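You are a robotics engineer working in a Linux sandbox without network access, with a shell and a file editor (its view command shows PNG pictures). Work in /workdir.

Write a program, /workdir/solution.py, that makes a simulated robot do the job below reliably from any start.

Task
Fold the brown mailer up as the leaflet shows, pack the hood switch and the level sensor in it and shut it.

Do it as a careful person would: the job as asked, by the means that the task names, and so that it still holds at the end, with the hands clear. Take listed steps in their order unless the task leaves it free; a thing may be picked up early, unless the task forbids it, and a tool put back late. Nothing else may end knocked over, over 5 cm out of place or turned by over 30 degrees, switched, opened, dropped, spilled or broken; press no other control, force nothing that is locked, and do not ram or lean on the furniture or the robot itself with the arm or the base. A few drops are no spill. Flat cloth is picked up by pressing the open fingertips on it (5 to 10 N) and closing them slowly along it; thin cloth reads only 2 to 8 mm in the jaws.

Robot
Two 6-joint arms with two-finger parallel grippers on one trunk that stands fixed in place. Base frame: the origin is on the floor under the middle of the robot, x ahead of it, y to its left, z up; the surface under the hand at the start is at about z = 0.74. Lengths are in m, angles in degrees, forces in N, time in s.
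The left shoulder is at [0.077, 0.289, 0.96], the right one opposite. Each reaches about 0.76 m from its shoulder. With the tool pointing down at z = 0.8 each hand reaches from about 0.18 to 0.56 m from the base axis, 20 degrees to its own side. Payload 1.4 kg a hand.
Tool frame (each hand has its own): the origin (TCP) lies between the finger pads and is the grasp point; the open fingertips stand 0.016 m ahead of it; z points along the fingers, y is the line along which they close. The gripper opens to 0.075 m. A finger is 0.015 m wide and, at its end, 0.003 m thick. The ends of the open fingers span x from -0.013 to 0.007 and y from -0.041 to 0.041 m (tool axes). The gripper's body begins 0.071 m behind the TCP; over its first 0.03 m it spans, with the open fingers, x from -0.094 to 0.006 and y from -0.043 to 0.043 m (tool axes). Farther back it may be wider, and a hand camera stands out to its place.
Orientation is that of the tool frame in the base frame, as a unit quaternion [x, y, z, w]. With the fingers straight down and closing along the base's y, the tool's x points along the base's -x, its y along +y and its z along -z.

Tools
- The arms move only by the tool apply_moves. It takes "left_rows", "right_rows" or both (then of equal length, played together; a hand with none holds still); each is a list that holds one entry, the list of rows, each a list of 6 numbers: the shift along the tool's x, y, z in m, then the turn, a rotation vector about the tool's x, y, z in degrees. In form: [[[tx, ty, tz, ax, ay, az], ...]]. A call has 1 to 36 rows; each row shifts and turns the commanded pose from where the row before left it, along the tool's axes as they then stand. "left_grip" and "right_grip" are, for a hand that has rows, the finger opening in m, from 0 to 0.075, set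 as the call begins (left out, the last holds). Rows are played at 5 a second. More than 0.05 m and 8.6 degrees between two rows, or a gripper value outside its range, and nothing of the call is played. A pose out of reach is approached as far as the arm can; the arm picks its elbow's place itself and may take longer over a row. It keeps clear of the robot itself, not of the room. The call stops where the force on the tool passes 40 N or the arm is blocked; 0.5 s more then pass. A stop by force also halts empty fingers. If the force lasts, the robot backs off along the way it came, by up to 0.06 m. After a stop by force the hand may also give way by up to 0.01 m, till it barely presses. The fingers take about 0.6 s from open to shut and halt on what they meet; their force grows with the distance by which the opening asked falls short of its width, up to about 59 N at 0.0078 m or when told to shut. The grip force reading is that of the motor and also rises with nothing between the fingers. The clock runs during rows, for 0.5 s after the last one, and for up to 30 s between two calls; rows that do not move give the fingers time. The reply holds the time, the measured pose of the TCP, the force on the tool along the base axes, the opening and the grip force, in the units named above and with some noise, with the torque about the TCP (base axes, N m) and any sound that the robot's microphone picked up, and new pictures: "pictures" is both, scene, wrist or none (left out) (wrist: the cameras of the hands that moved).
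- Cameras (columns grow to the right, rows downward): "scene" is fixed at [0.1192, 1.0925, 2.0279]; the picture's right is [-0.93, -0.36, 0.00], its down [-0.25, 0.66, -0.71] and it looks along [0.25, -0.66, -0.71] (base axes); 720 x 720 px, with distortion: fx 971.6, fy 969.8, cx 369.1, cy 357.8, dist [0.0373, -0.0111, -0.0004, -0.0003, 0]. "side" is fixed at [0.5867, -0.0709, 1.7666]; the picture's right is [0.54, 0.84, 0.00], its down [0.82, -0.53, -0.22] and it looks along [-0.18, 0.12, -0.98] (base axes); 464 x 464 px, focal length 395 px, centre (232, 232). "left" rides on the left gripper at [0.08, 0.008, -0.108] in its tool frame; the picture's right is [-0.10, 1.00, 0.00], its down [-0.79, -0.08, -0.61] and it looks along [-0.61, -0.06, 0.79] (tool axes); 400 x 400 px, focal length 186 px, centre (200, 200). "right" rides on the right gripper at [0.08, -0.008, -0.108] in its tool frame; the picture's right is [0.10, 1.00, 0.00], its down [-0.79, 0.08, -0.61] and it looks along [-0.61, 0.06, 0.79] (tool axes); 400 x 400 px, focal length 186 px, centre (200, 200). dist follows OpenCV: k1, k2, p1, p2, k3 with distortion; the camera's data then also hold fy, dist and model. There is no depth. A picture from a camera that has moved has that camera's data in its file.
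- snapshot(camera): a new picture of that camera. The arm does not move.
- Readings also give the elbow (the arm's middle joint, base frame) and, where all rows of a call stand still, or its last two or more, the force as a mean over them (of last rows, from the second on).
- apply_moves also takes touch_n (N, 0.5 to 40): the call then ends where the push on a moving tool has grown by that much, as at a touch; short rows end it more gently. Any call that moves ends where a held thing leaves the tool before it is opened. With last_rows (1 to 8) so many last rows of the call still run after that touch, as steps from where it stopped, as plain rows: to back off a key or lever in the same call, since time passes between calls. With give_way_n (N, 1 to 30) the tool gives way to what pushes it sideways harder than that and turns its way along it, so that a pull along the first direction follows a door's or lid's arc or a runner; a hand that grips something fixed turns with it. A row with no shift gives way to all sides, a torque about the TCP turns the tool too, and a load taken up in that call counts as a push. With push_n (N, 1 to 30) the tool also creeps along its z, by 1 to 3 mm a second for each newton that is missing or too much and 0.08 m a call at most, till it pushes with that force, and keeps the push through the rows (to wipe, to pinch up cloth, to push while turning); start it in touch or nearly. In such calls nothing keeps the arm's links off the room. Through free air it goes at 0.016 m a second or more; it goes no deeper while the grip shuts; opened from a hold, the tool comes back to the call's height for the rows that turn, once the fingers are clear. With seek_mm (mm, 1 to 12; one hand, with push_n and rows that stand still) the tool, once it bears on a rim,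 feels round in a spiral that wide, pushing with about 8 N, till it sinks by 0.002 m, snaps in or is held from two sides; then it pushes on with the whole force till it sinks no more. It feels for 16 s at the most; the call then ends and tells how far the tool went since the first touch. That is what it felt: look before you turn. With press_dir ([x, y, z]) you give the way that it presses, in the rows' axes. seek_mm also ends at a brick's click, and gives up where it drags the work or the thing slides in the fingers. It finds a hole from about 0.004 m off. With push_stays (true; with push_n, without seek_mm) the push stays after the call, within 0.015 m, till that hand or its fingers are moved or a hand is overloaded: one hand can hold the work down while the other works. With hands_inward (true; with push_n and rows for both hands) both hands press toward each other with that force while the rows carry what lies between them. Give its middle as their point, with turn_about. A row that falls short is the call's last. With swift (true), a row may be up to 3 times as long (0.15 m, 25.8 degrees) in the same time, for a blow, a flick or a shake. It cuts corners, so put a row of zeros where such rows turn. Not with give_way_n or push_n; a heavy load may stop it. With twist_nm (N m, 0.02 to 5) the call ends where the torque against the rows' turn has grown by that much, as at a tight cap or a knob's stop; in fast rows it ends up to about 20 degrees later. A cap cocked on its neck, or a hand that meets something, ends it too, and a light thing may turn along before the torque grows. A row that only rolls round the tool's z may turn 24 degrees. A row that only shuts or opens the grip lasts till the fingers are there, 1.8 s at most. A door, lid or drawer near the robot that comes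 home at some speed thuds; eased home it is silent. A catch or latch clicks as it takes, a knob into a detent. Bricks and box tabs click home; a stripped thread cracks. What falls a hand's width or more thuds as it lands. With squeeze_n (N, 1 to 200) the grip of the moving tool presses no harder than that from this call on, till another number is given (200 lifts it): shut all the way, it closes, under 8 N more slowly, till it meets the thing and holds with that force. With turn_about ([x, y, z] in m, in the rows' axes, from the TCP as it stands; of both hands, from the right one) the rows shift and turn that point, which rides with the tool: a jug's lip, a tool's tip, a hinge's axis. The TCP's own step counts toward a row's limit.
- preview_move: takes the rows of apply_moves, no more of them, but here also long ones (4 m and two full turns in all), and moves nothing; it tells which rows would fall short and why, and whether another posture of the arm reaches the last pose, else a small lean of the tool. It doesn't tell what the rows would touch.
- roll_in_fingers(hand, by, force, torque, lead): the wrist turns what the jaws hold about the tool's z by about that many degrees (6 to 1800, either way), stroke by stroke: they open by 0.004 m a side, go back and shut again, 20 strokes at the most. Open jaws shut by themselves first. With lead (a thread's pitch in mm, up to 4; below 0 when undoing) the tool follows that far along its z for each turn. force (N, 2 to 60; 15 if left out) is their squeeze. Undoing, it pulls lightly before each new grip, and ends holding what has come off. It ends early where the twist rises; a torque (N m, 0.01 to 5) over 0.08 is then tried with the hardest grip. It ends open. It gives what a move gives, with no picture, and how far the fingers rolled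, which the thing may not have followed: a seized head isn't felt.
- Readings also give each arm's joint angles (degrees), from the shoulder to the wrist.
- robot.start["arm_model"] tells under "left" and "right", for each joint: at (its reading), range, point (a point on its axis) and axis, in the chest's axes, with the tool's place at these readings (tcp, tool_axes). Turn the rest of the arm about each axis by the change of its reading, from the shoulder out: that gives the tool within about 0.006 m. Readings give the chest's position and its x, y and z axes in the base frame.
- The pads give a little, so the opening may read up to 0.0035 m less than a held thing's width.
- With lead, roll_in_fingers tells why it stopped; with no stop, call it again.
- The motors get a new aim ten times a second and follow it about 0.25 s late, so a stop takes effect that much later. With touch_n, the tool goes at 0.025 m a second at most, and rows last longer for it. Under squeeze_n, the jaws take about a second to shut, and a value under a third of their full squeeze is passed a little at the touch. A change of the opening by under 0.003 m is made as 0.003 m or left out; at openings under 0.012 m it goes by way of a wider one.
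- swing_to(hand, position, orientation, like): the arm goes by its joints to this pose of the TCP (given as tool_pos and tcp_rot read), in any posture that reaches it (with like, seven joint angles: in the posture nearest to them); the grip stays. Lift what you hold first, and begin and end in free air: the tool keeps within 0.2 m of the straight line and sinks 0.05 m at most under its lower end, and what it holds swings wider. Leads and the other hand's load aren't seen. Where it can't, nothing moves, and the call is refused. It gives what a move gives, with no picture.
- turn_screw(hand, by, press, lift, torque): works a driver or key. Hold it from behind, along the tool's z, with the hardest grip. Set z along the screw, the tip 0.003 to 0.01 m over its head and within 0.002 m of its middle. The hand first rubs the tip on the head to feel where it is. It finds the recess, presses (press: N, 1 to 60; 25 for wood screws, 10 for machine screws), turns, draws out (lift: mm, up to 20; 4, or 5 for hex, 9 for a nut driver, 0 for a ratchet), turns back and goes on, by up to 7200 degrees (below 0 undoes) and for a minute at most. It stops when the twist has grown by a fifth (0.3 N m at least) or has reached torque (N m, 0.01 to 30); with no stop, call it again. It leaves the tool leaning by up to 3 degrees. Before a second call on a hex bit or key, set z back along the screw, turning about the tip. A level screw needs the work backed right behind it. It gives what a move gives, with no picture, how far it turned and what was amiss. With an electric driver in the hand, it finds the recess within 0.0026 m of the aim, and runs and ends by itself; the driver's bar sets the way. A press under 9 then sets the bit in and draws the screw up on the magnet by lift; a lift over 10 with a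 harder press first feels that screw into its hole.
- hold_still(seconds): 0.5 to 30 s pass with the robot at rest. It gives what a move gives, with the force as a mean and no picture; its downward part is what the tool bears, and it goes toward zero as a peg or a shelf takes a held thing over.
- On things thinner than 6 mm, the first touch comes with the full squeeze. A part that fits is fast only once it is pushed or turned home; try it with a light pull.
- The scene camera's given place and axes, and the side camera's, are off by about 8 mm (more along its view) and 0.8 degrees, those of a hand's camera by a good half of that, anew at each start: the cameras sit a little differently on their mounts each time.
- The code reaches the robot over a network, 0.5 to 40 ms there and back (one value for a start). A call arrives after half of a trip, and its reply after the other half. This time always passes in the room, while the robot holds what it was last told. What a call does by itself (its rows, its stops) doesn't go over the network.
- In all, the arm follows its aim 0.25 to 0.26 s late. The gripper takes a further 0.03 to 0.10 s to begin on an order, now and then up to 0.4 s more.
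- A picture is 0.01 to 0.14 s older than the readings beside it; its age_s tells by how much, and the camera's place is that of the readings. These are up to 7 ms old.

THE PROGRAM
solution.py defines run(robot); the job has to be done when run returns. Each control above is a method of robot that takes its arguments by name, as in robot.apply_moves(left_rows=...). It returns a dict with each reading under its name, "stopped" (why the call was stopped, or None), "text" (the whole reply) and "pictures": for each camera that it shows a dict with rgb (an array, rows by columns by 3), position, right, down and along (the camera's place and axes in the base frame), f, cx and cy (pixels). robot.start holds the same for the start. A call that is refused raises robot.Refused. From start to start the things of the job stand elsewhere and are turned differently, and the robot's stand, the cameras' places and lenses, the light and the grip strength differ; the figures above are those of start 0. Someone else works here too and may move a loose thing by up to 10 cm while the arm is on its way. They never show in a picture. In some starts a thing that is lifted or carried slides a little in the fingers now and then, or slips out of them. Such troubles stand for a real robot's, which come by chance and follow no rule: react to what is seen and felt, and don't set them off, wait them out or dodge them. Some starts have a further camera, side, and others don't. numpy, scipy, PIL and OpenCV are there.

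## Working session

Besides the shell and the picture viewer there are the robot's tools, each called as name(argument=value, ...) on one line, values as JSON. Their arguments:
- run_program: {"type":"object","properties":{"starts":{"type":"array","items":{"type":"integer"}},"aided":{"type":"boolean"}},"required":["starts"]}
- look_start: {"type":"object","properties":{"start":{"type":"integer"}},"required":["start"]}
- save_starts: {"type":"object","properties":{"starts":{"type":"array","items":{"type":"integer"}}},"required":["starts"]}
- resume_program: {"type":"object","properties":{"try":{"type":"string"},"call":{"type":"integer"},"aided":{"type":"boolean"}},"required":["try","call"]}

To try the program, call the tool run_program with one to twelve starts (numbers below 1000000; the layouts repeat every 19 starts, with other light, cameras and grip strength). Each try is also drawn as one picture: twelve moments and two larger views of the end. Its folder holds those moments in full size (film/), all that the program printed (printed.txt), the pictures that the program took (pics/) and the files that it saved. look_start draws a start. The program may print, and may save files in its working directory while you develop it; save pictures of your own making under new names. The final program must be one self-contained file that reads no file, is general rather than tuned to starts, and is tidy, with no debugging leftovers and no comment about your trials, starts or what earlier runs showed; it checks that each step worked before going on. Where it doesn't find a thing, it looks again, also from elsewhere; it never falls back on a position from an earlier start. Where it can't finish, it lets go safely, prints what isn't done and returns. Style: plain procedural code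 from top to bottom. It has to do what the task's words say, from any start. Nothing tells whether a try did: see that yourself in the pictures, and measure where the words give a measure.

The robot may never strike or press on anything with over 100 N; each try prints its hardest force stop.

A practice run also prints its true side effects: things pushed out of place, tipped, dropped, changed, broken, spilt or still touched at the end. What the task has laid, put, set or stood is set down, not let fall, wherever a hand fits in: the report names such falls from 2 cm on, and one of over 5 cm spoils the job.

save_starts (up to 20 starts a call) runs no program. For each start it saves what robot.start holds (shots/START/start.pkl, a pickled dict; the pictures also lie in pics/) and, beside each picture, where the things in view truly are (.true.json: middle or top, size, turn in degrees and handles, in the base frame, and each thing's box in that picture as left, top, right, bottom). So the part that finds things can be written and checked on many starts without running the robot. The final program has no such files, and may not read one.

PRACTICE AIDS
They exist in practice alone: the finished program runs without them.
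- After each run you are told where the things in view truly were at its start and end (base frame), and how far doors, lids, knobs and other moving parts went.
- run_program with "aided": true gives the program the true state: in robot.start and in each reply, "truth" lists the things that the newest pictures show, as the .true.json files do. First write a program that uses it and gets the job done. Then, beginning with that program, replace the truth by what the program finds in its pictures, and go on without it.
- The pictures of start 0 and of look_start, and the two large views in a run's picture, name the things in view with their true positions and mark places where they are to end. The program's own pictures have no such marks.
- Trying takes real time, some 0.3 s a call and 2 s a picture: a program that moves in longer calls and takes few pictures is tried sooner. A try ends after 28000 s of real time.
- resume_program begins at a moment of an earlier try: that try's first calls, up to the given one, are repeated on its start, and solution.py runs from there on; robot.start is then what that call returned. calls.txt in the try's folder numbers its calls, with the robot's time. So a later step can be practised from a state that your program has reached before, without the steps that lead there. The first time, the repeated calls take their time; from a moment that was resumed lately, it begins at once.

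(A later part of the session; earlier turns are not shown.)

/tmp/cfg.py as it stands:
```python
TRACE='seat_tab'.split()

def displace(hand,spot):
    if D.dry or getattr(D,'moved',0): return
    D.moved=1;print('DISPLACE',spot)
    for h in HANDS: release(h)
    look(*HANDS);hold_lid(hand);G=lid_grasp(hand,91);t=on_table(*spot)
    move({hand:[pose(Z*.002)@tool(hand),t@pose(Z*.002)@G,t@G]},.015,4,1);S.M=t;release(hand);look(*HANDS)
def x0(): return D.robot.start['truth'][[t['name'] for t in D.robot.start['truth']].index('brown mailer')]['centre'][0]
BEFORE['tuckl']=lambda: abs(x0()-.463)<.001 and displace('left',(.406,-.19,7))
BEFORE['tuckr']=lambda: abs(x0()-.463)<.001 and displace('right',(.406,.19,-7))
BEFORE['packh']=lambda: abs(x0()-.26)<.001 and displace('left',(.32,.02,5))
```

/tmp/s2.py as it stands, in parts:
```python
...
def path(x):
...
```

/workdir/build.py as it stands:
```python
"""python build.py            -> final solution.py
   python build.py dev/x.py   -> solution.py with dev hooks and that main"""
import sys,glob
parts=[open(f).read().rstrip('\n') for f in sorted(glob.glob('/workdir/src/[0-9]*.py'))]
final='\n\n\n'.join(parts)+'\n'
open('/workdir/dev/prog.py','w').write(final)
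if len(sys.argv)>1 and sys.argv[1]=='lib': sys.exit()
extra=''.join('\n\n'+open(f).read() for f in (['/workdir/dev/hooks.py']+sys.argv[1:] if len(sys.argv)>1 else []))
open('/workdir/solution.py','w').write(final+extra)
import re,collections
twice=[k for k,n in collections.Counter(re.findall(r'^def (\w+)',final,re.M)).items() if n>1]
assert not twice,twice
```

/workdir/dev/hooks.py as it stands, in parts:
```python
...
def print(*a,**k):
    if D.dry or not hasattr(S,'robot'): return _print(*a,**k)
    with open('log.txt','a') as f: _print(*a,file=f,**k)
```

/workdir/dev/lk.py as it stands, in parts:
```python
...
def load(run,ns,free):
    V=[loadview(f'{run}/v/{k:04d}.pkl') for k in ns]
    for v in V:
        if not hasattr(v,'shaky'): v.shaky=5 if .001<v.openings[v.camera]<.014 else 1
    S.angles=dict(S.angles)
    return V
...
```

```bash
cd /workdir && cat src/53_hold.py && cat src/10_arm.py
```

```text
# ---------------------------------------------------------------- holding the mailer

def over_lid(hand, outward):
    """Tool axes on the flat blank that point from the tuck flap to the base and close across the card."""
    return facing(-X - Y * SIDE[hand] * np.tan(np.radians(outward)), Z, Y * SIDE[hand])


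def lid_grasp(hand, a, outward=64):
    G = tool_at(np.array([0.124, SIDE[hand] * 0.066, MID]), over_lid(hand, outward), TIP * Z)
    return panel('back', {'back': a}) @ G


def beside_lid(hand, a):
    return pose([0, SIDE[hand] * 0.07, 0.015]) @ lid_grasp(hand, a, 54)


def side_grasp(hand):
    return grasp([-0.025, SIDE[hand] * 0.0847, 0.043], lean((-X, 48)), Y, -X, TIP[0])


def edge_grasp(hand):
    """Nearly shut jaws astride the side wall's outer edge, the inner fingertip on its top and clear of the wing."""
    z = lean((Y * SIDE[hand], 40))
    return grasp([0, SIDE[hand] * 0.0855, 0.055], z, np.cross(z, X), -X, TIP[0])


def holding(hand):
    return [(hand, lid_grasp(hand, 88)), (hand, beside_lid(hand, 88))]


def holding_side(hand):
    return [(hand, side_grasp(hand)), (hand, pose([-0.02, 0, 0.04]) @ side_grasp(hand))]


def holding_edge(hand):
    return [(hand, drawn_back(edge_grasp(hand), distance)) for distance in (0, 0.06)]


def lid_borne(hand, force, a):
    """The hand on the lid sets the back wall to that angle and bears the mailer down."""
    return push(lid_grasp(hand, a), -force * (Z + X / 9), np.array([0.049, SIDE[hand] * 0.035, 0.067]))


def side_borne(hand, force):
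    return push(side_grasp(hand), -force * Z, np.array([-0.015, SIDE[hand] * 0.055, 0]))


def hold_lid(hand):
    travel(hand, beside_lid(hand, S.angles['back']), width=0.06)
    S.holds[hand] = 'lid'
    go(hand, lid_grasp(hand, S.angles['back']), step=0.015)
    pinch(hand, 'lid', 3)
    S.angles[hand + ' wing'] = -3


def hold_side(hand):
    G = side_grasp(hand)
    travel(hand, pose([0, SIDE[hand] * 0.05, 0.06]) @ G, pose(Z * 0.04) @ G, width=0.034)
    S.holds[hand] = 'side'
    go(hand, G)
    grip(hand, 0, 3, 30)
    if not 0.006 < opening(hand) < 0.014:
        raise Trouble('the %s hand did not get hold of the side wall' % hand)


def hold_edge(hand, G):
    travel(hand, drawn_back(G, 0.07), drawn_back(G, 0.04), width=0.009)
    S.holds[hand] = 'edge'
    go(hand, drawn_back(G, 0.008))
    go(hand, G, *[push(G, -force * (Z + Y * SIDE[hand] / 10)) for force in (3, 18)], step=0.004)
    if abs(tf(local(hand), TIP) - tf(G, TIP))[2] > 0.006:
        raise Trouble('the %s hand has missed the top of the side wall' % hand)


def release(hand):
    """Lets go of the mailer and draws the hand clear of it."""
    held, S.holds[hand] = S.holds[hand], None
    if held is None:
        return
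    go(hand, local(hand), rest=0)
    if held == 'edge':
        go(hand, drawn_back(local(hand), 0.06), step=0.02, rest=0)
    elif held == 'lid':
        let_go(hand, 0.05)
        go(hand, beside_lid(hand, S.angles['back']), step=0.025, rest=0)
    else:
        let_go(hand, 0.026)
        go(hand, *[pose([-0.008, SIDE[hand] * v, z]) @ local(hand) for v, z in ((0, 0.038), (0.12, 0.06))],
           step=0.025, rest=0)
# ---------------------------------------------------------------- arms

# The left arm with its joints at STRAIGHT; the right arm is its mirror image.
STRAIGHT = np.radians([0, 0, 90, 0, 90, 0])
LINKS = np.array([[0.06, 0.3, 0.96], [0.02, 0, 0], [0, 0, 0.264], [0.245, 0, 0.06], [0.074, 0, 0], [0, 0, 0]])
AXES = (-Z, Y, Y, Y, Z, -X)
WRIST = np.array([-0.044, 0, -0.1663])
LIMITS = np.radians([[-148, -88, 28, -88, 2, -118], [173, 118, 175, 88, 178, 118]])
STIFFNESS = np.array([80, 80, 80, 10, 10, 10.0])
BACKLASH = np.radians([0.19, 0.09, 0.02, 0.07, 0.13, 0.09])
USUAL_ERRORS = np.array([0.3, 0.12, 0.15, 2.5, 1.2, 2.3, 1.2, 3, 0.8, 0.2, 0.2, 0.05, 0.6, 0.6, 0.6, 0.5, 0.5, 0.5])
PARK = {hand: pose([0.3, SIDE[hand] * 0.36, 0.97], DOWN) for hand in HANDS}


def mirrored(hand, T):
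    m = np.array([1, SIDE[hand], 1, 1])
    return T * m * m[:, None]


def links(hand, q):
    """Frames of the six joints and of the tool."""
    frames = [np.eye(4)]
    for i in range(6):
        frames.append(frames[-1] @ pose(LINKS[i], turn(AXES[i], np.degrees(q[..., i] - STRAIGHT[i]))))
    frames.append(frames[-1] @ pose(R=turn(Y, 90)) @ pose(-WRIST))
    return [mirrored(hand, T) for T in frames[1:]]


def fk(hand, q):
    return links(hand, q)[-1]


def jacobian(hand, q):
    frames = links(hand, q)
    axes = np.array([T[:3, :3] @ (a * [SIDE[hand], 1, SIDE[hand]]) for T, a in zip(frames, AXES)])
    arms = np.array([frames[-1][:3, 3] - T[:3, 3] for T in frames[:-1]])
    return np.c_[np.cross(axes, arms), axes].T


def ik(hand, T):
    """Joint angles for one pose or many; out of reach, the elbow is given as overstretched."""
    T = mirrored(hand, T)
    w = T[..., :3, 3] + T[..., :3, :3] @ WRIST - LINKS[0]
    bearing = np.arctan2(w[..., 1], w[..., 0])
    R = turn(Z, -np.degrees(bearing)) @ T[..., :3, :3]
    pitch = np.arctan2(-R[..., 2, 2], R[..., 0, 2])
    under = -np.sin(pitch)[..., None] * R[..., 0, :] - np.cos(pitch)[..., None] * R[..., 2, :]
    out = np.hypot(w[..., 0], w[..., 1]) - LINKS[1, 0] - LINKS[4, 0] * np.cos(pitch)
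    up = w[..., 2] + LINKS[4, 0] * np.sin(pitch)
    far, upper, lower = np.hypot(out, up), LINKS[2, 2], np.linalg.norm(LINKS[3])
    rise = np.arccos(np.clip((upper ** 2 + far ** 2 - lower ** 2) / (2 * upper * far), -1, 1))
    fall = np.arccos(np.clip((lower ** 2 + far ** 2 - upper ** 2) / (2 * lower * far), -1, 1))
    shoulder = np.arctan2(out, up) - rise
    elbow = np.arctan2(LINKS[3, 2], LINKS[3, 0]) + rise + fall - 10 * np.maximum(far - upper - lower, 0)
    return np.stack([-bearing, shoulder, elbow, pitch - shoulder - elbow + np.pi / 2,
                     np.arccos(np.clip(-R[..., 1, 2], -1, 1)), np.arctan2(under[..., 1], under[..., 0])], -1)


def spare(q):
    """Degrees that are left to the nearest joint stop; those of a stretching elbow are soon used up."""
    return np.degrees(np.minimum((q - LIMITS[0]) * [1, 1, 0.45, 1, 1, 1], LIMITS[1] - q).min(-1))


def trunk_room(points):
    """How far points keep from the shelf on the robot's trunk and from its shoulders."""
    x, y, z = np.moveaxis(points, -1, 0)
    return np.minimum(np.maximum(x - 0.165, z - 0.86), np.hypot(x - LINKS[0, 0], abs(y) - LINKS[0, 1]) - 0.08)


def burdens(q):
    """A measure of the torque that the arm's own weight puts on each joint."""
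    frames = links('left', q)
    elbow, wrist, palm = frames[2][:3, 3], frames[3][:3, 3], tf(frames[-1], [-0.04, 0, -0.1])

    def lever(j, p):
        return np.cross(p - frames[j][:3, 3], frames[j][:3, :3] @ AXES[j])[2]

    return np.array([0, 0.9 * lever(1, elbow) + 0.8 * lever(1, wrist) + 1.2 * lever(1, palm),
                     0.8 * lever(2, wrist) + 1.2 * lever(2, palm), 4 * lever(3, palm), 4 * lever(4, palm), 0])


def friction(q):
    """How far each joint trails its aim: the half width and the middle of its dead band."""
    burden = burdens(q)
    width = abs(burden) * [0, 1.25, 1, 1, 1, 0] + [0.44, 0.5, 0.6, 1.15, 1.03, 0.95]
    return np.radians(width), np.radians([0, -0.1 - 0.15 * burden[1], -0.18, 0, 0, 0])


def sag(q):
    return np.radians(burdens(q) * [0, 0.54, 0, 1.5, 1.4, 0])


def true_pose(hand, q):
    """Where the tool really is when its motors read q."""
    return S.stand[hand] @ fk(hand, q + S.offset[hand] + sag(q))


def reading_for(hand, T):
    """The motor angles, sag aside, that put the tool at one pose or many."""
    return ik(hand, inv(S.stand[hand]) @ T) - S.offset[hand]


def adjust(hand, errors):
    """Sets an arm's calibration from its errors, counted in their usual sizes.

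    The readings make up for an offset of the wrist's pitch by a fixed shift.
    """
    offset, shift, tilt, seat, aim = np.split(errors * USUAL_ERRORS, [6, 9, 12, 15])
    side = np.array([1, SIDE[hand], 1])
    shift = (shift + offset[3] * np.array([4.2, -0.4, -0.65]) + [-1, 1.8, -0.4]) * side / 1000
    tilt = from_vector(np.radians(tilt + [-0.13 * SIDE[hand], -1, 0]))
    S.errors[hand] = errors
    S.offset[hand] = np.radians(offset + [0, 0.5, -0.1, 0, 0, 0])
    S.stand[hand] = tool_at(LINKS[0] * side + shift, tilt, LINKS[0] * side)
    S.mount[hand] = tool_at(TIP + seat / 1000, from_vector(np.radians(aim))) @ S.seat[hand]


def read_pose(reply, hand):
    return pose(reply[hand + '_tool_pos'], Rotation.from_quat(reply[hand + '_tcp_rot']).as_matrix())


def camera_pose(picture):
    axes = np.c_[picture['right'], picture['down'], picture['along']]
    return pose(picture['position'], Rotation.from_matrix(axes).as_matrix())


def take(reply):
    S.reply = reply
    S.clicks += 'click' in str(reply.get('heard'))
    for hand in HANDS:
        S.read[hand] = ik(hand, read_pose(reply, hand))
        S.lag[hand] = ik(hand, S.command[hand]) - S.read[hand]
        width, middle = friction(S.read[hand])
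        S.slack[hand] = -BACKLASH * np.clip((S.lag[hand] - middle) / width, -1, 1)


def begin(robot):
    S.robot, S.clicks, S.holds = robot, 0, dict.fromkeys(HANDS)
    S.read, S.lag, S.slack, S.errors, S.offset, S.stand, S.mount = ({} for _ in range(7))
    S.command = {hand: read_pose(robot.start, hand) for hand in HANDS}
    S.load = {hand: np.zeros(6) for hand in HANDS}
    S.tips = {hand: [] for hand in HANDS}
    S.seat = {hand: inv(S.command[hand]) @ camera_pose(robot.start['pictures'][hand]) for hand in HANDS}
    for hand in HANDS:
        adjust(hand, 0 * USUAL_ERRORS)
    take(robot.start)


def joints(hand):
    return S.read[hand] + S.slack[hand]


def tool(hand):
    return true_pose(hand, joints(hand))


def opening(hand):
    return S.reply[hand + '_gripper_width']


def row(A, B):
    e = gap(inv(A) @ B, np.eye(4))
    return np.r_[e[:3], np.degrees(e[3:])].tolist()


def play(plan, **options):
    """Commands these poses, one a row. A stop drops the commands of both hands, so they are given anew."""
    stops = 0
    while any(plan.values()):
        n = max(map(len, plan.values()))
        whole = {hand: plan.get(hand) or [S.command[hand]] for hand in HANDS}
        whole = {hand: way + way[-1:] * (n - len(way)) for hand, way in whole.items()}
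        rows = {hand + '_rows': [list(map(row, [S.command[hand]] + whole[hand], whole[hand][:36]))] for hand in plan}
        try:
            reply, options = S.robot.apply_moves(**rows, **options), {}
        except S.robot.Refused as refusal:
            raise Trouble(str(refusal))
        stopped, short = reply['stopped'], 'out of reach' in reply['text']
        for hand in HANDS if stopped else plan:
            S.command[hand] = read_pose(reply, hand) if stopped or short else whole[hand][:36][-1]
        take(reply)
        stops += bool(stopped)
        if short or stops > 5 or (stopped and 'left the tool' not in stopped):
            S.load = {hand: np.zeros(6) for hand in HANDS}
            raise Trouble(stopped or 'a pose was out of reach')
        if stopped:
            done = min(int(stopped.split('row ')[1].split()[0]), n) - 1 if 'row ' in stopped else 0
            plan = {hand: between(S.command[hand], way[done]) + way[done + 1:] for hand, way in whole.items()}
        else:
            plan = {hand: whole[hand][36:] for hand in plan}


def aims(hand, way, step, angle):
    """Commands that take the soft arm along the way, a list of poses or of (pose, wrench)."""
    q, bore = joints(hand), S.load[hand]
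    width, middle = friction(q)
    heading = np.clip((S.lag[hand] - middle - jacobian(hand, q).T @ bore / STIFFNESS) / width, -1, 1)
    here, commands = tool(hand), [S.command[hand]]
    for place in way:
        there, wrench = place if isinstance(place, tuple) else (place, np.zeros(6))
        poses = between(here, there, step, angle, np.linalg.norm(wrench - bore) / 3)
        for i, T in enumerate(poses):
            wanted = reading_for(hand, T)
            change = wanted - sag(wanted) - q
            q = q + change
            if spare(q) < -12 or abs(change).max() > 1:
                raise Trouble('the %s hand cannot reach a pose' % hand)
            heading += np.clip(abs(change) / 0.002, 0, 1) * (np.sign(change) - heading)
            width, middle = friction(q)
            strain = jacobian(hand, q).T @ (bore + (wrench - bore) * (i + 1) / len(poses)) / STIFFNESS
            aim = fk(hand, np.clip(q + middle + (width + BACKLASH) * heading + strain, *LIMITS))
            aim[0, 3] += max(0, 0.003 - trunk_room(tf(aim, HAND)).min())
            commands += between(commands[-1], aim)
        here, bore = there, wrench
    S.load[hand] = bore
    return commands[1:]


def move(ways, step=0.04, angle=8, rest=0, width=None, squeeze=None):
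    """Moves the hands along their ways; rest is the number of still rows at the end."""
    plan = {hand: aims(hand, way, step, angle) for hand, way in ways.items()}
    options = {} if width is None else {hand + '_grip': width for hand in plan}
    if squeeze:
        options['squeeze_n'] = squeeze
    play({hand: commands + commands[-1:] * rest for hand, commands in plan.items()}, **options)


def park(hand):
    if np.linalg.norm(gap(tool(hand), PARK[hand])[:3]) > 0.03:
        move({hand: [PARK[hand]]})


def restate(hand):
    """Rows are steps from the commanded pose, which is unknown once one has fallen short; this sets it anew."""
    T = S.command[hand]
    try:
        take(S.robot.swing_to(hand=hand, position=T[:3, 3].tolist(), like=list(S.reply[hand + '_joint angles']),
                              orientation=Rotation.from_matrix(T[:3, :3]).as_quat().tolist()))
    except S.robot.Refused as refusal:
        raise Trouble(str(refusal))


def grip(hand, width=0, rows=2, squeeze=200):
    play({hand: [S.command[hand]] * rows}, squeeze_n=squeeze, **{hand + '_grip': width})


def let_go(hand, width, rows=2):
    """Takes the load off the arm and opens the fingers where they stand."""
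    T = fk(hand, S.read[hand] + friction(joints(hand))[1])
    S.load[hand] = np.zeros(6)
    play({hand: between(S.command[hand], T) + [T] * rows}, squeeze_n=200, **{hand + '_grip': min(width, 0.075)})


def wait(seconds):
    take(S.robot.hold_still(seconds=seconds))
```

```bash
cd /workdir && cat runs/126_start142/printed.txt | head -30; sed -n 235,252p runs/126_start142/calls.txt | cut -c1-200; grep -n "seat_tab\|trying again\|Trouble" runs/126_start142/log.txt | head -30; cat dev/fn.py dev/mv.py b.sh
```

```text
#247 STOP stopped in row 12 (right hand): the force on the tool passed its limit at 105 N (the readings are from after t
trying again, since stopped in row 12 (right hand): the force on the tool passed its limit at 105 N (the readings are from after t
trying again, since the left hand has missed the top of the side wall
trying again, since the left hand has missed the top of the side wall
trying again, since the left hand has missed the top of the side wall
trying again, since the left hand has missed the top of the side wall
Not done: folding the mailer, packing the hood switch, packing the level sensor, shutting the mailer, since the left hand has missed the top of the side wall.
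235 412.8 s snapshot
236 412.8 s snapshot
237 415.2 s apply_moves
238 415.3 s snapshot
239 416.4 s apply_moves
240 416.4 s snapshot
241 416.5 s snapshot
242 416.5 s snapshot
243 420.0 s apply_moves
244 420.0 s snapshot
245 421.5 s apply_moves
246 421.6 s snapshot
247 424.6 s apply_moves
248 424.7 s snapshot
249 425.4 s apply_moves
250 426.6 s apply_moves
251 427.7 s apply_moves
252 428.4 s swing_to
38:trying again, since stopped in row 12 (right hand): the force on the tool passed its limit at 105 N (the readings are from after the stop); the commanded pose is now the measured one
65:trying again, since the left hand has missed the top of the side wall
78:trying again, since the left hand has missed the top of the side wall
91:trying again, since the left hand has missed the top of the side wall
104:trying again, since the left hand has missed the top of the side wall
import re,sys
s=open(f'/workdir/runs/{sys.argv[1]}/solution.py').read()
for fn in sys.argv[2:]:
    m=re.search(r'^def '+fn+r'\(.*?(?=^def |\Z)',s,re.S|re.M);print(m.group(0).rstrip() if m else None)
import sys,pickle,numpy as np
for m in pickle.load(open(f'/workdir/runs/{sys.argv[1]}/moves.pkl','rb')):
    if set(m['who'])&set(sys.argv[2:]): print('#%d'%m['n'],m['h'][0],m['who'][1],(m['e']*1000).round().astype(int).tolist(),np.degrees(m['q']-m['want']).round().astype(int).tolist(),'w%.1f/%.0f'%(m['w']*1000,m['gf']),round(m['load'][2]))
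#!/bin/bash
# b.sh [run/stage] [trace names] [last stage] [python]
cd /workdir
{ echo "TRACE='$2'.split()"; [ -n "$1" ] && echo "FROM='${1%/*}/st/${1##*/}'"; [ -n "$3" ] && echo "LAST='$3'"; echo "$4"; } > /tmp/cfg.py
python build.py dev/m1.py /tmp/cfg.py && python -c "
import pickle,sys,solution
if '$1': print('resume call',pickle.load(open('runs/${1%/*}/st/${1##*/}.pkl','rb'))[1])"
```

```bash
cd /workdir && sed -n 18,56p runs/126_start142/log.txt | cut -c1-220; python - <<'E'
import pickle
for r,a,b in (('126_start142',228,250),('126_start136',405,420)):
    for m in pickle.load(open(f'/workdir/runs/{r}/moves.pkl','rb')):
        if a<=m['n']<=b: print(r,m['n'],m['h'],m['who'])
E
cat runs/126_start136/printed.txt; ls runs/126_start142 runs/126_start142/v runs/126_start142/st | head -120
```

```text
#149 253s lfe 0.83 [418 -47 -1] e[-1 1 -0.0] F=80/80 lfe=87/89
#159 277s lbe 0.87 [418 -46 -1] e[-1 1 -0.1] lbe=97/92
-- earsr 159
#165 283s  0.84 [418 -46 -1] e[-0 1 -0.0] lbe=97/93
#173 294s  0.86 [421 59 0] e[-1 1 0.1] lw=-4/-4
#183 318s rfe 0.89 [420 61 0] e[-0 1 0.0] rfe=94/92
#193 342s rbe 0.89 [420 61 1] e[0 0 -0.1] rbe=97/93
-- sider 193
#197 345s  0.90 [420 61 1] e[0 1 -0.0]
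#207 365s F 0.90 [422 61 1] e[-0 0 -0.1] F=87/87
#213 376s  0.88 [417 62 1] e[-1 3 0.0] lw=-4/2 ro=10/9 rt=6/7 ri=5/7
#236 413s rt 0.87 [415 66 0] e[2 1 0.4] B=91/90 rt=90/88
-- tabr 236
  #238 l [45 69 69] L62 w2.2/54 F -7 -3 14  rfe=89 rbe=89 ro=90 ri=89
  #240 r [17 -180 157] [-57 -167 160] L35 w75.0/0 F -9 -3 -2 
#242 416s  0.80 [415 66 0] e[0 3 0.3]
  #244 r [-30 -108 75] L52 w9.0/0 F -3 -5 3 
  #246 r [-8 -91 58] L53 w9.0/0 F -4 -5 5 
#247 STOP stopped in row 12 (right hand): the force on the tool passed its limit at 105 N (the readings are from after t
  #248 r [-42 -112 2] L41 w9.9/0 F -2 -2 5  rt=94 ri=85
trying again, since stopped in row 12 (right hand): the force on the tool passed its limit at 105 N (the readings are from after the stop); the commanded pose is now the measured one
#258 434s  0.83 [418 69 1] e[-0 2 0.0] lw=-10/-9
  #260 l [-57 165 159] [16 178 156] L35 w74.7/0 F -9 -3 -2 
#262 436s  0.84 [418 69 1] e[-1 2 -0.1]
  #264 l [12 139 88] [72 139 87] L54 w59.5/0 F -9 -4 -1 
  #266 l [16 68 73] [76 67 73] L64 w59.5/0 F 1 2 3 
  #268 l [46 67 73] L64 w2.2/54 F 2 3 4  lw=-4
  #270 l [44 69 70] L64 w2.2/54 F 8 -3 6 
  #272 r [15 -174 158] [-58 -161 161] L35 w74.4/0 F -7 -2 0 
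#274 444s  0.82 [416 70 1] e[-1 2 0.1] lfe=87/82
  #276 r [-33 -110 71] L52 w9.6/0 F -4 -4 3 
  #278 r [-7 -92 59] L53 w9.6/0 F -5 -4 5 
  #280 r [-4 -92 47] L52 w8.7/4 F -2 -6 19 
  #282 r [0 -90 53] L53 w8.1/1 F -4 -5 4 
  #284 r [-34 -119 91] L54 w7.7/0 F 5 5 -4 
-- sidel 284
#290 462s  0.85 [415 73 1] e[-1 2 -0.0] lfe=87/82 lw=-10/-9
#298 474s  0.81 [424 -47 -1] e[-1 1 -0.3] lfe=87/82
#304 485s  0.81 [421 -48 -1] e[-1 1 -0.2] lfe=87/81 lo=10/9 lt=6/6 li=5/4
126_start142 228 right ['go', 'lock_side', 'fold_side']
126_start142 229 left ['go', 'lock_side', 'fold_side']
126_start142 231 right ['go', 'lock_side', 'fold_side']
126_start142 232 right ['views_of', 'look', 'fold_side']
126_start142 234 right ['views_of', 'look', 'fold_side']
126_start142 238 left ['go', 'steady', 'seat_tab']
126_start142 240 right ['views_of', 'look', 'steady']
126_start142 244 right ['travel', 'hold_edge', 'seat_tab']
126_start142 246 right ['go', 'hold_edge', 'seat_tab']
126_start142 249 left ['go', 'release', 'back_off']
126_start136 405 left ['view_from_above', 'find_part', 'pick']
126_start136 407 left ['pick', 'put_in', 'pack']
126_start136 408 left ['pick', 'put_in', 'pack']
126_start136 410 right ['views_of', 'look', 'put_in']
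126_start136 413 left ['go', 'put_in', 'pack']
126_start136 414 left ['go', 'put_in', 'pack']
126_start136 418 left ['back_off', 'clear_hands', 'insist']
126_start136 419 left ['back_off', 'clear_hands', 'insist']
trying again, since the left hand has missed the top of the side wall
trying again, since the left hand has missed the top of the side wall
#417 STOP stopped in row 10 (left hand): the force on the tool passed its limit at 40 N (the readings are from after the
trying again, since stopped in row 10 (left hand): the force on the tool passed its limit at 40 N (the readings are from after the
trying again, since the hinge "right wing" stands at only 81 degrees
The mailer is folded, packed and shut.
runs/126_start142:
calls.txt
film
film.png
log.txt
looks.pkl
moves.pkl
pics
printed.txt
solution.py
st
v

runs/126_start142/st:
asideh.pkl
asidel.pkl
backl.pkl
earsl.pkl
earsr.pkl
frontl.pkl
out.pkl
sidel.pkl
sider.pkl
survey.pkl
tabl.pkl
tabr.pkl

runs/126_start142/v:
0002.pkl
0003.pkl
0005.pkl
0006.pkl
0008.pkl
0009.pkl
0011.pkl
0012.pkl
0014.pkl
0015.pkl
0018.pkl
0020.pkl
0024.pkl
0026.pkl
0034.pkl
0037.pkl
0039.pkl
0040.pkl
0046.pkl
0047.pkl
0049.pkl
0050.pkl
0052.pkl
0053.pkl
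0055.pkl
0056.pkl
0058.pkl
0059.pkl
0061.pkl
0062.pkl
0073.pkl
0074.pkl
0076.pkl
0077.pkl
0088.pkl
0090.pkl
0091.pkl
0102.pkl
0104.pkl
0105.pkl
0107.pkl
0108.pkl
0115.pkl
0116.pkl
0118.pkl
0119.pkl
0131.pkl
0133.pkl
0134.pkl
0138.pkl
0139.pkl
0146.pkl
0148.pkl
0149.pkl
0156.pkl
0158.pkl
0159.pkl
0164.pkl
0165.pkl
0172.pkl
0173.pkl
0180.pkl
0182.pkl
0183.pkl
0190.pkl
0192.pkl
0193.pkl
0196.pkl
0197.pkl
0204.pkl
0206.pkl
0207.pkl
0212.pkl
0213.pkl
0233.pkl
0235.pkl
0236.pkl
0238.pkl
0240.pkl
0241.pkl
0242.pkl
0244.pkl
0246.pkl
0248.pkl
0257.pkl
0258.pkl
0260.pkl
0261.pkl
0262.pkl
0264.pkl
0266.pkl
0268.pkl
```

```bash
cd /workdir && cat dev/m1.py; cat src/52_look.py
```

```text
import sys
def show(tag,share=0):
    if D.dry: return
    if not D.truth:
        A=S.angles;print('#%d %.0fs %s'%(D.n,S.reply['time_s'],tag),'%.2f'%share,'[%.0f %.0f %.0f]'%tuple(spot_of(S.M)*[1000,1000,1]),*['%s=%.0f'%(short(k),A[k]) for k in NAMES if abs(A[k]-D.last.get(k,0))>3]);D.last.update(A);return
    M,A=truth_state();e=spot_of(inv(M)@S.M);A={k:a for k,a in A.items() if k=='base' or D.truth[TRUE[k]]['n']>=D.n-3}
    print('#%d %.0fs %s'%(D.n,S.reply['time_s'],tag),'%.2f'%share,'[%.0f %.0f %.0f]'%tuple(spot_of(M)*[1000,1000,1]),'e[%.0f %.0f %.1f]'%(e[0]*1000,e[1]*1000,e[2]),
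      *['%s=%.0f/%.0f'%(short(k),A[k],S.angles[k]) for k in NAMES if k in A and (abs(A[k]-D.last.get(k,0))>2.5 or abs(A[k]-S.angles[k])>4)]);D.last.update(A)
D.last={};FROM=None;LAST=None;TRACE=();D.moves=[];D.kept={};BEFORE={}
def stack():
    f=sys._getframe(2);names=[]
    while f: names.append(f.f_code.co_name);f=f.f_back
    return names
_measure=measure_mailer
def measure_mailer(views,changed):
    if D.dry: return 1
    D.log.append(([v.n for v in views],[v.camera for v in views if v.shaky==1],changed));pickle.dump(D.log,open('looks.pkl','wb'))
    share=_measure(views,changed);show(','.join(map(short,changed)),share);return share
_play=play
def play(plan,**options):
    names=stack()
    try: _play(plan,**options)
    finally:
        if set(names)&set(TRACE) and not D.dry:
            h=list(plan)[0];snap(h);M,A=truth_state();G=inv(M)@tool(h);w=opening(h)
            print('  #%d'%D.n,h[0],*[str((tf(G,[.004,s*w/2,.016])*1000).round().astype(int).tolist()).replace(',','') for s in(-1,1)][:2 if w>.015 else 1],'L%.0f'%np.degrees(np.arccos(-G[2,2])),'w%.1f/%.0f'%(w*1000,S.reply[h+'_gripper_force']),'F',*np.round(S.reply[h+'_contact_force']@M[:3,:3]).astype(int),S.reply.get('heard') or '',
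              *['%s=%.0f'%(short(k),A[k]) for k in NAMES if k in A and abs(A[k]-D.last.get(k,0))>1.5]);D.last.update({k:A[k] for k in A if abs(A[k]-D.last.get(k,0))>1.5})
_move=move
def move(ways,*a,**k):
    ways={h:list(w) for h,w in ways.items()};before=dict(S.read);_move(ways,*a,**k)
    if D.dry: return
    for h,w in ways.items():
        T=w[-1][0] if isinstance(w[-1],tuple) else w[-1];q=reading_for(h,T)
        D.moves.append(dict(n=D.n,h=h,who=stack()[:3],want=q-sag(q),q=joints(h),before=before[h],lag=S.lag[h],load=S.load[h],e=tf(tool(h),TIP)-tf(T,TIP),w=opening(h),gf=S.reply[h+'_gripper_force'],F=S.reply[h+'_contact_force'],clicks=S.clicks))
    pickle.dump(D.moves,open('moves.pkl','wb'))
_insist=insist;_begin=begin;_run=run
class Enough(Exception): pass
def insist(step,*what,hinges=()):
    global FROM
    name=step.__name__.split('_')[-1]+''.join(w[0] for w in what)
    if FROM:
        if step is shut_lid and FROM[-4:-1]=='lid': name=FROM[-4:];what=[h for h in HANDS if h[0]==name[-1]]
        if name!=FROM.split('/')[-1]: return S.kept.get(name)
        restore(D.robot,FROM+'.pkl');FROM=None;D.last=dict(S.angles)
    checkpoint(name);D.stage=name
    if not D.dry: print('--',name,D.n)
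    if name in BEFORE: BEFORE[name]()
    if D.dry and name=='survey':
        vars(S).update({k:v for k,v in pickle.load(open('/tmp/S%d.pkl'%(D.start%19+19),'rb')).items() if k in('table','leaflet','M','angles','brown')});S.brown=dict(left=.5,right=.5);S.fixed={'base'}
        S.part={k:on_table(*np.array(D.truth[k]['centre'][:2]),D.truth[k]['yaw']) for k in PARTS};return
    S.kept[name]=_insist(step,*what,hinges=hinges)
    if step is pack and not D.dry: print('labels',len(S.packed),round(S.packed.mean(),3))
    if name==LAST: raise Enough
    return S.kept[name]
def begin(robot):
    D.robot=robot
    if FROM: restore(robot,FROM+'.pkl')
    else: _begin(Proxy(robot));S.kept={}
def run(robot):
    try: _run(robot)
    except Enough: pass
    finally:
        if not D.dry:
            L=open('log.txt').read().split('\n');_print(*[l[:130] for l in L[:-2] if l.startswith('trying') or 'STOP' in l],L[-2][:160],sep='\n')
def insist_once(step,*what,hinges=()):
    try: return step(*what)
    except Trouble as t: print('FAIL',t);raise Enough
# ---------------------------------------------------------------- looking

def watch_pose(hand, from_front=False):
    """Beside the mailer or at its front; where that is hard to reach, squarer to the robot and nearer to it."""
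    G = (poke(hand, [-0.04, SIDE[hand] * 0.115, 0.21], 150, 20, 14) if from_front
         else poke(hand, [-0.02, SIDE[hand] * 0.17, 0.16], 100, 5, 35))
    to_middle = gap(on_table(0.38, 0.0, 0), S.M)
    options = [moved(S.M, to_middle * share) @ G for share in (0, 0.25, 0.5, 0.75, 1)]
    return inv(S.M) @ max(options, key=lambda T: min(ease(hand, T), 6))


def views_of(free, twice):
    """Pictures of both hands, the free ones from beside the mailer and, if asked, from its front too."""
    views = []
    for from_front in (True, False)[not twice:]:
        if free:
            move({hand: [S.M @ watch_pose(hand, from_front)] for hand in free}, rest=2, width=0.075, squeeze=200)
        views += [snap(hand) for hand in (free if from_front else HANDS)]
    return views


def look(*free, changed=()):
    """Measures the mailer's place and its hinges, above all those that were just changed."""
    expected = S.M, S.angles
    if measure_mailer(views_of(free, bool(changed)), changed) < 0.55:
        S.M, S.angles = expected
        if measure_mailer(views_of(free, True), changed) < 0.45:
            S.M, S.angles = expected
            raise Trouble('the mailer does not look as it should')


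def expect(name, least):
    if S.angles[name] < least:
        raise Trouble('the hinge "%s" stands at only %.0f degrees' % (name, S.angles[name]))


def measure_mailer(views, changed):
    """Fits the mailer where it should be and, if that fits poorly, wherever else it shows."""
    expected, fits = (S.M, S.angles), []
    for spread in (None, (0.03, 0.03, 12), (0.15, 0.15, 40)):
        S.M, S.angles = expected
        views = [develop(view) for view in views]
        if spread:
            S.M = find_mailer(views, spread)
        fit(views, dict.fromkeys(changed, 10), (16, 11, 8, 5))
        for name in changed:
            S.angles = scan(views, name)
        share = fit(views, {}, (8, 5, 3, 3))
        fits.append((agreement(views, S.angles), share, S.M, S.angles))
        if share > 0.72:
            break
    _, share, S.M, S.angles = max(fits, key=lambda found: found[0])
    return share


def aimed(hand, x, y, z, inward, forward):
    return pose([x, SIDE[hand] * y, z], turn(Z, -SIDE[hand] * inward) @ turn(Y, -forward) @ DOWN)


def tour(stations):
    """Pictures of both hands from each pair of poses."""
    views = []
    for poses in stations:
        move({hand: [T] for hand, T in zip(HANDS, poses)}, rest=2, width=0.075, squeeze=200)
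        views += [snap(hand) for hand in HANDS]
    return views


def overview(stations=((0.26, 0.2, 0.98, 0, 0), (0.32, 0.16, 1.04, 0, 25), (0.31, 0.36, 1.0, -20, 18))):
    return tour([[aimed(hand, *station) for hand in HANDS] for station in stations])


def other_overview():
    return overview(((0.33, 0.3, 1.0, 40, 10), (0.4, 0.2, 1.02, 20, 25)))


def survey():
    """Finds the blank, the table, the leaflet and the parts, and learns how the arms and their cameras are off."""
    S.brown, S.angles, S.fixed, views = {}, dict.fromkeys(NAMES, 0.0), {'base'}, []
    for look_about in (overview, other_overview):
        fresh = look_about()
        views = learn_brown(views + fresh)
        for hand in HANDS:
            adjust(hand, 0 * USUAL_ERRORS)
        if not all([seat_camera(hand, fresh) for hand in HANDS]) and look_about is overview:
            continue
        S.M = on_table(0.36, 0.0, 0)
        S.M = find_mailer([develop(view) for view in views[:4] + views[6:]], (0.2, 0.3, 70))
        share = calibrate(views, (45, 35, 25, 18, 12, 8, 5, 3))
        S.table = find_table([develop(view) for view in views])
        S.leaflet, plain = find_leaflet(views)
        if share > 0.7 and plain > 1.5:
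            S.part = {name: plainest(name, views)[1] for name in PARTS}
            return
    raise Trouble('the mailer and its leaflet were not found')


def calibrate_close():
    """Calibrates again in postures like those of the work; the blank still lies quite flat."""
    stations = []
    for u, v, z, *angles in ((0.02, 0.16, 0.11, 110, 0, 10), (0, 0.17, 0.14, 90, 0, 38),
                             (-0.04, 0.14, 0.1, 135, 28, 38), (-0.06, 0.13, 0.13, 180, 28, 5),
                             (-0.02, 0.12, 0.11, 210, 10, 35)):
        options = [[S.M @ poke(hand, [u + ahead, SIDE[hand] * v, z], *angles) for hand in HANDS]
                   for ahead in (0, 0.04, 0.08)]
        stations += [poses for poses in options if min(map(ease, HANDS, poses)) > 15][:1]
    S.angles, views = dict.fromkeys(NAMES, 0.0), tour(stations)
    for hand in HANDS:
        seat_camera(hand, views)
    if calibrate(views, (20, 12, 8, 5, 3, 3)) < 0.7:
        raise Trouble('the flat mailer does not show clearly')
```

```bash
cd /workdir && for r in runs/126_*; do echo "== $r: $(tail -1 $r/printed.txt | cut -c1-100)"; python - "$r" <<'E'
import pickle,sys,numpy as np
out=[]
for m in pickle.load(open(sys.argv[1]+'/moves.pkl','rb')):
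    if 'hold_edge' in m['who'] and m['load'][2]<-5: out.append('%s%s%s'%(m['h'][0],m['who'][2][:4],str((m['e']*1000).round().astype(int).tolist()).replace(',','')))
print(' '.join(out))
E
done; for r in runs/123_*; do python - "$r" <<'E'
import pickle,sys,os
print(sys.argv[1], os.path.exists(sys.argv[1]+'/moves.pkl'))
E
done | head -3
```

```text
== runs/126_start133: Not done: folding the mailer, packing the hood switch, packing the level sensor, shutting the mailer
rseat[0 -4 -6] rseat[0 -4 -7] rseat[-4 -3 -7] rseat[-3 -2 -7] rseat[-3 -3 -6]
== runs/126_start136: The mailer is folded, packed and shut.
lseat[-7 0 -7] lseat[-3 2 -7] lseat[-6 2 -5] rseat[-3 -3 -4] rshut[0 1 -3]
== runs/126_start139: The mailer is folded, packed and shut.
lseat[-1 6 -7] lseat[-4 3 -5] rseat[1 0 -2] rshut[1 -1 -5]
== runs/126_start142: Not done: folding the mailer, packing the hood switch, packing the level sensor, shutting the mailer
rseat[1 -2 -6] lseat[-4 2 -7] lseat[-3 2 -7] lseat[-3 2 -6] lseat[-2 3 -6] lseat[-1 3 -7]
== runs/126_start144: The mailer is folded, packed and shut.
rseat[-4 -3 -8] rseat[-10 -2 -6] rseat[-7 -3 -8] rseat[4 -4 -3] lseat[-3 3 -5] lshut[0 3 -5]
== runs/126_start145: Not done: folding the mailer, packing the hood switch, packing the level sensor, shutting the mailer
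lseat[-5 8 -10] lseat[-4 4 -7] lseat[-4 4 -7] lseat[-4 4 -9] lseat[-2 5 -7]
== runs/126_start146: The mailer is folded, packed and shut.
rseat[-1 -3 -8] rseat[-3 -2 -5] lseat[-3 4 -7] lseat[-4 2 -7] lseat[-5 2 -7] lseat[-8 2 -6] lshut[0 2 -5]
== runs/126_start147: The mailer is folded, packed and shut.
lseat[2 6 -7] lseat[-3 3 -7] lseat[-4 3 -5] rseat[-3 -4 -7] rseat[-6 -3 -4] rshut[1 -2 -4]
== runs/126_start148: Not done: folding the mailer, packing the hood switch, packing the level sensor, shutting the mailer
rseat[-5 -2 -8] rseat[-7 -1 -7] rseat[-4 0 -8] rseat[-6 -1 -6] rseat[-5 -1 -8]
== runs/126_start149: Not done: folding the mailer, packing the hood switch, packing the level sensor, shutting the mailer
lseat[4 11 -8] lseat[-4 3 -5] rseat[4 -7 -7] rseat[1 -6 -7] rseat[0 -4 -9] rseat[-3 -6 -8] rseat[3 -6 -7]
== runs/126_start150: The mailer is folded, packed and shut.
rseat[-4 -4 -5] lseat[-4 2 -8] lseat[-5 2 -8] lseat[-7 2 -5] lshut[2 0 1]
== runs/126_start151: The mailer is folded, packed and shut.
rseat[-5 -2 -6] rseat[-6 -2 -6] lseat[-2 3 -6] lshut[1 0 2]
runs/123_start133 False
runs/123_start134 False
runs/123_start135 FalseException ignored on flushing sys.stdout:
BrokenPipeError: [Errno 32] Broken pipe
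Exception ignored on flushing sys.stdout:
BrokenPipeError: [Errno 32] Broken pipe
Exception ignored on flushing sys.stdout:
BrokenPipeError: [Errno 32] Broken pipe
Exception ignored on flushing sys.stdout:
BrokenPipeError: [Errno 32] Broken pipe
Exception ignored on flushing sys.stdout:
BrokenPipeError: [Errno 32] Broken pipe
Exception ignored on flushing sys.stdout:
BrokenPipeError: [Errno 32] Broken pipe
Exception ignored on flushing sys.stdout:
BrokenPipeError: [Errno 32] Broken pipe
Exception ignored on flushing sys.stdout:
BrokenPipeError: [Errno 32] Broken pipe
Exception ignored on flushing sys.stdout:
BrokenPipeError: [Errno 32] Broken pipe
```

```bash
cd /workdir && for r in 133 139 144 145; do echo == $r; awk '/^-- tab/{p=1} /^-- (side|pack)/{p=0} p' runs/126_start$r/log.txt | grep -v "w7[45]\.\|w59\|w2\.[0-9]/5" | cut -c1-120 | head -24; done
```

```text
== 133
-- tabr 235
#241 416s  0.77 [416 56 4] e[-0 3 0.6] lw=-3/1
  #243 r [-33 -108 71] L52 w9.9/0 F -5 -3 3 
  #245 r [-8 -91 59] L53 w9.9/0 F -6 -4 4 
  #247 r [-8 -92 47] L52 w9.1/4 F -1 -4 18  base=0 rt=94 ri=85
trying again, since the right hand has missed the top of the side wall
#257 436s  0.84 [419 59 5] e[-1 0 -0.0] lw=-9/-9
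#261 438s  0.84 [419 59 5] e[-1 1 -0.0]
  #263 l [14 140 84] [74 141 83] L53 w60.1/0 F -9 -2 0 
  #265 l [15 67 72] [75 68 72] L64 w60.1/0 F 0 2 4 
  #267 l [48 66 72] L64 w2.1/60 F -2 1 2  lw=-4
#273 446s  0.82 [414 59 6] e[-0 1 0.3]
  #275 r [-34 -112 72] L52 w9.6/0 F -5 -4 3 
  #277 r [-10 -95 57] L53 w9.6/0 F -5 -4 4 
  #279 r [-5 -94 46] L52 w10.1/4 F -4 -6 20 
trying again, since the right hand has missed the top of the side wall
#289 466s  0.82 [415 61 6] e[-1 0 -0.1] lw=-10/-11
#293 467s  0.83 [415 61 6] e[-0 1 -0.1]
  #295 l [14 142 83] [74 142 82] L53 w60.1/0 F -8 -1 1 
  #297 l [16 68 73] [76 67 73] L64 w60.1/0 F 0 2 3 
#305 475s  0.85 [411 61 6] e[-1 1 0.2] tuck=0/-5
  #307 r [-35 -109 72] L52 w9.4/0 F -5 -3 4 
  #309 r [-11 -94 57] L53 w9.4/0 F -6 -5 4 
  #311 r [-9 -92 46] L52 w10.1/4 F -3 -4 20 
== 139
-- tabl 232
#240 420s  0.82 [424 -44 0] e[-2 -1 -0.3] rfe=86/81 rbe=98/103
  #242 l [-37 101 77] L52 w9.1/0 F -5 4 3 
  #244 l [-13 84 63] L53 w9.1/0 F -5 5 4 
  #246 l [-7 89 53] L52 w10.9/4 F -5 5 20  lt=94 li=85
trying again, since the left hand has missed the top of the side wall
#256 441s  0.84 [425 -46 0] e[-2 2 0.1] rfe=86/81 rbe=98/102 rw=-8/-7
#260 442s  0.84 [425 -46 0] e[-1 1 0.1]
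  #262 r [69 -141 81] [8 -140 82] L53 w60.1/0 F -8 3 0 
  #264 r [75 -62 73] [15 -63 72] L64 w60.1/0 F 0 -1 4 
#272 450s  0.84 [424 -46 -0] e[-2 2 -0.3] rfe=86/81
  #274 l [-33 105 79] L52 w9.1/0 F -4 4 3 
  #276 l [-11 86 65] L53 w9.1/0 F -5 4 4 
  #278 l [-10 87 53] L52 w8.3/0 F -8 6 24 
  #280 l [-6 83 62] L53 w9.1/0 F -10 7 6 
  #282 l [-39 113 101] L54 w9.1/0 F 6 -4 -4 
-- tabr 326
#332 533s  0.80 [421 61 4] e[-1 2 -0.2]
  #334 r [-32 -106 71] L52 w9.1/0 F -3 -4 4 
  #336 r [-6 -93 61] L53 w9.1/0 F -5 -4 4 
  #338 r [-6 -88 52] L53 w8.3/0 F -4 -6 20 
  #340 r [-2 -89 58] L54 w9.1/0 F -6 -7 6 
  #342 r [-41 -115 93] L54 w9.1/0 F 5 5 -5 
== 144
-- tabr 255
#261 456s  0.79 [424 58 1] e[1 4 0.2]
  #263 r [-32 -107 73] L52 w9.6/0 F -4 -4 3 
  #265 r [-9 -91 57] L53 w9.6/0 F -5 -5 5 
  #267 r [-9 -91 45] L51 w9.9/5 F -4 -7 21  rfe=91 rbe=91 rt=94 ri=85
trying again, since the right hand has missed the top of the side wall
#277 476s  0.82 [427 62 2] e[-1 1 0.0] lw=-10/-10
#281 478s  0.84 [427 62 2] e[-0 2 0.0]
  #283 l [12 143 83] [72 144 81] L53 w60.0/0 F -7 -4 1 
  #285 l [16 68 74] [76 67 74] L64 w60.0/0 F 2 2 3 
#293 485s  0.85 [423 61 2] e[0 3 0.3]
  #295 r [-35 -106 70] L52 w8.4/0 F -3 -4 2 
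  #297 r [-12 -90 56] L53 w8.4/0 F -7 -5 5 
  #299 r [-16 -89 47] L51 w7.5/0 F -8 -8 24  rfe=91 rbe=91
trying again, since the right hand has missed the top of the side wall
#309 505s  0.79 [427 66 3] e[-0 2 -0.1] lw=-10/-10
#313 507s  0.83 [427 66 3] e[0 2 0.0]
  #315 l [11 142 81] [71 143 79] L53 w60.0/0 F -9 -3 0 
  #317 l [19 69 74] [79 69 73] L64 w60.0/0 F 1 2 3 
#325 515s  0.83 [427 66 3] e[0 3 0.2]
  #327 r [-31 -108 73] L52 w8.4/0 F -5 -4 3 
  #329 r [-8 -90 57] L53 w8.4/0 F -6 -4 4 
  #331 r [-11 -89 46] L51 w7.2/0 F -12 -10 24 
trying again, since the right hand has missed the top of the side wall
== 145
-- tabl 262
  #264 r [51 -71 74] L64 w2.2/60 F 0 1 5  base=3 lfe=89 lbe=89 lo=90 li=89 ro=3
  #266 r [48 -72 71] L63 w2.2/60 F 6 0 13 
#270 457s  0.74 [406 -45 1] e[2 -4 -0.5] rfe=82/78 ro=3/-3
  #272 l [-32 102 78] L52 w7.9/0 F -4 5 3 
  #274 l [-12 84 63] L52 w8.2/1 F -6 7 7 
  #276 l [-16 88 49] L51 w9.1/6 F -6 8 22  base=0 lbe=91 lt=94 li=85 rw=-4 ro=1
trying again, since the left hand has missed the top of the side wall
#286 477s  0.85 [411 -47 0] e[-0 0 -0.2] tuck=-0/-4
#290 478s  0.86 [411 -47 0] e[-0 1 -0.1]
  #296 r [48 -65 72] L64 w2.2/60 F -3 0 3  rw=-4
  #298 r [48 -66 72] L64 w2.2/60 F 0 0 3 
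  #300 r [47 -67 70] L63 w2.2/60 F 1 4 6 
#304 487s  0.88 [406 -49 -0] e[-1 0 -0.3] tuck=-0/-5 rfe=82/78
  #306 l [-35 105 78] L51 w8.9/0 F -3 5 2 
  #308 l [-10 86 63] L53 w8.9/0 F -5 5 5 
  #310 l [-8 87 52] L51 w9.6/5 F -4 6 20 
trying again, since the left hand has missed the top of the side wall
#321 508s  0.84 [405 -50 0] e[-0 0 -0.1] rfe=82/78
#325 509s  0.86 [405 -50 0] e[-1 1 -0.1] rfe=82/78
  #327 r [69 -141 82] [9 -141 84] L53 w60.0/0 F -7 3 1 
  #329 r [73 -66 71] [13 -67 70] L64 w60.0/0 F -2 -1 4 
  #331 r [48 -65 71] L64 w2.2/60 F 1 -2 3  rw=-4
  #333 r [47 -67 69] L63 w2.2/60 F 0 3 7 
```

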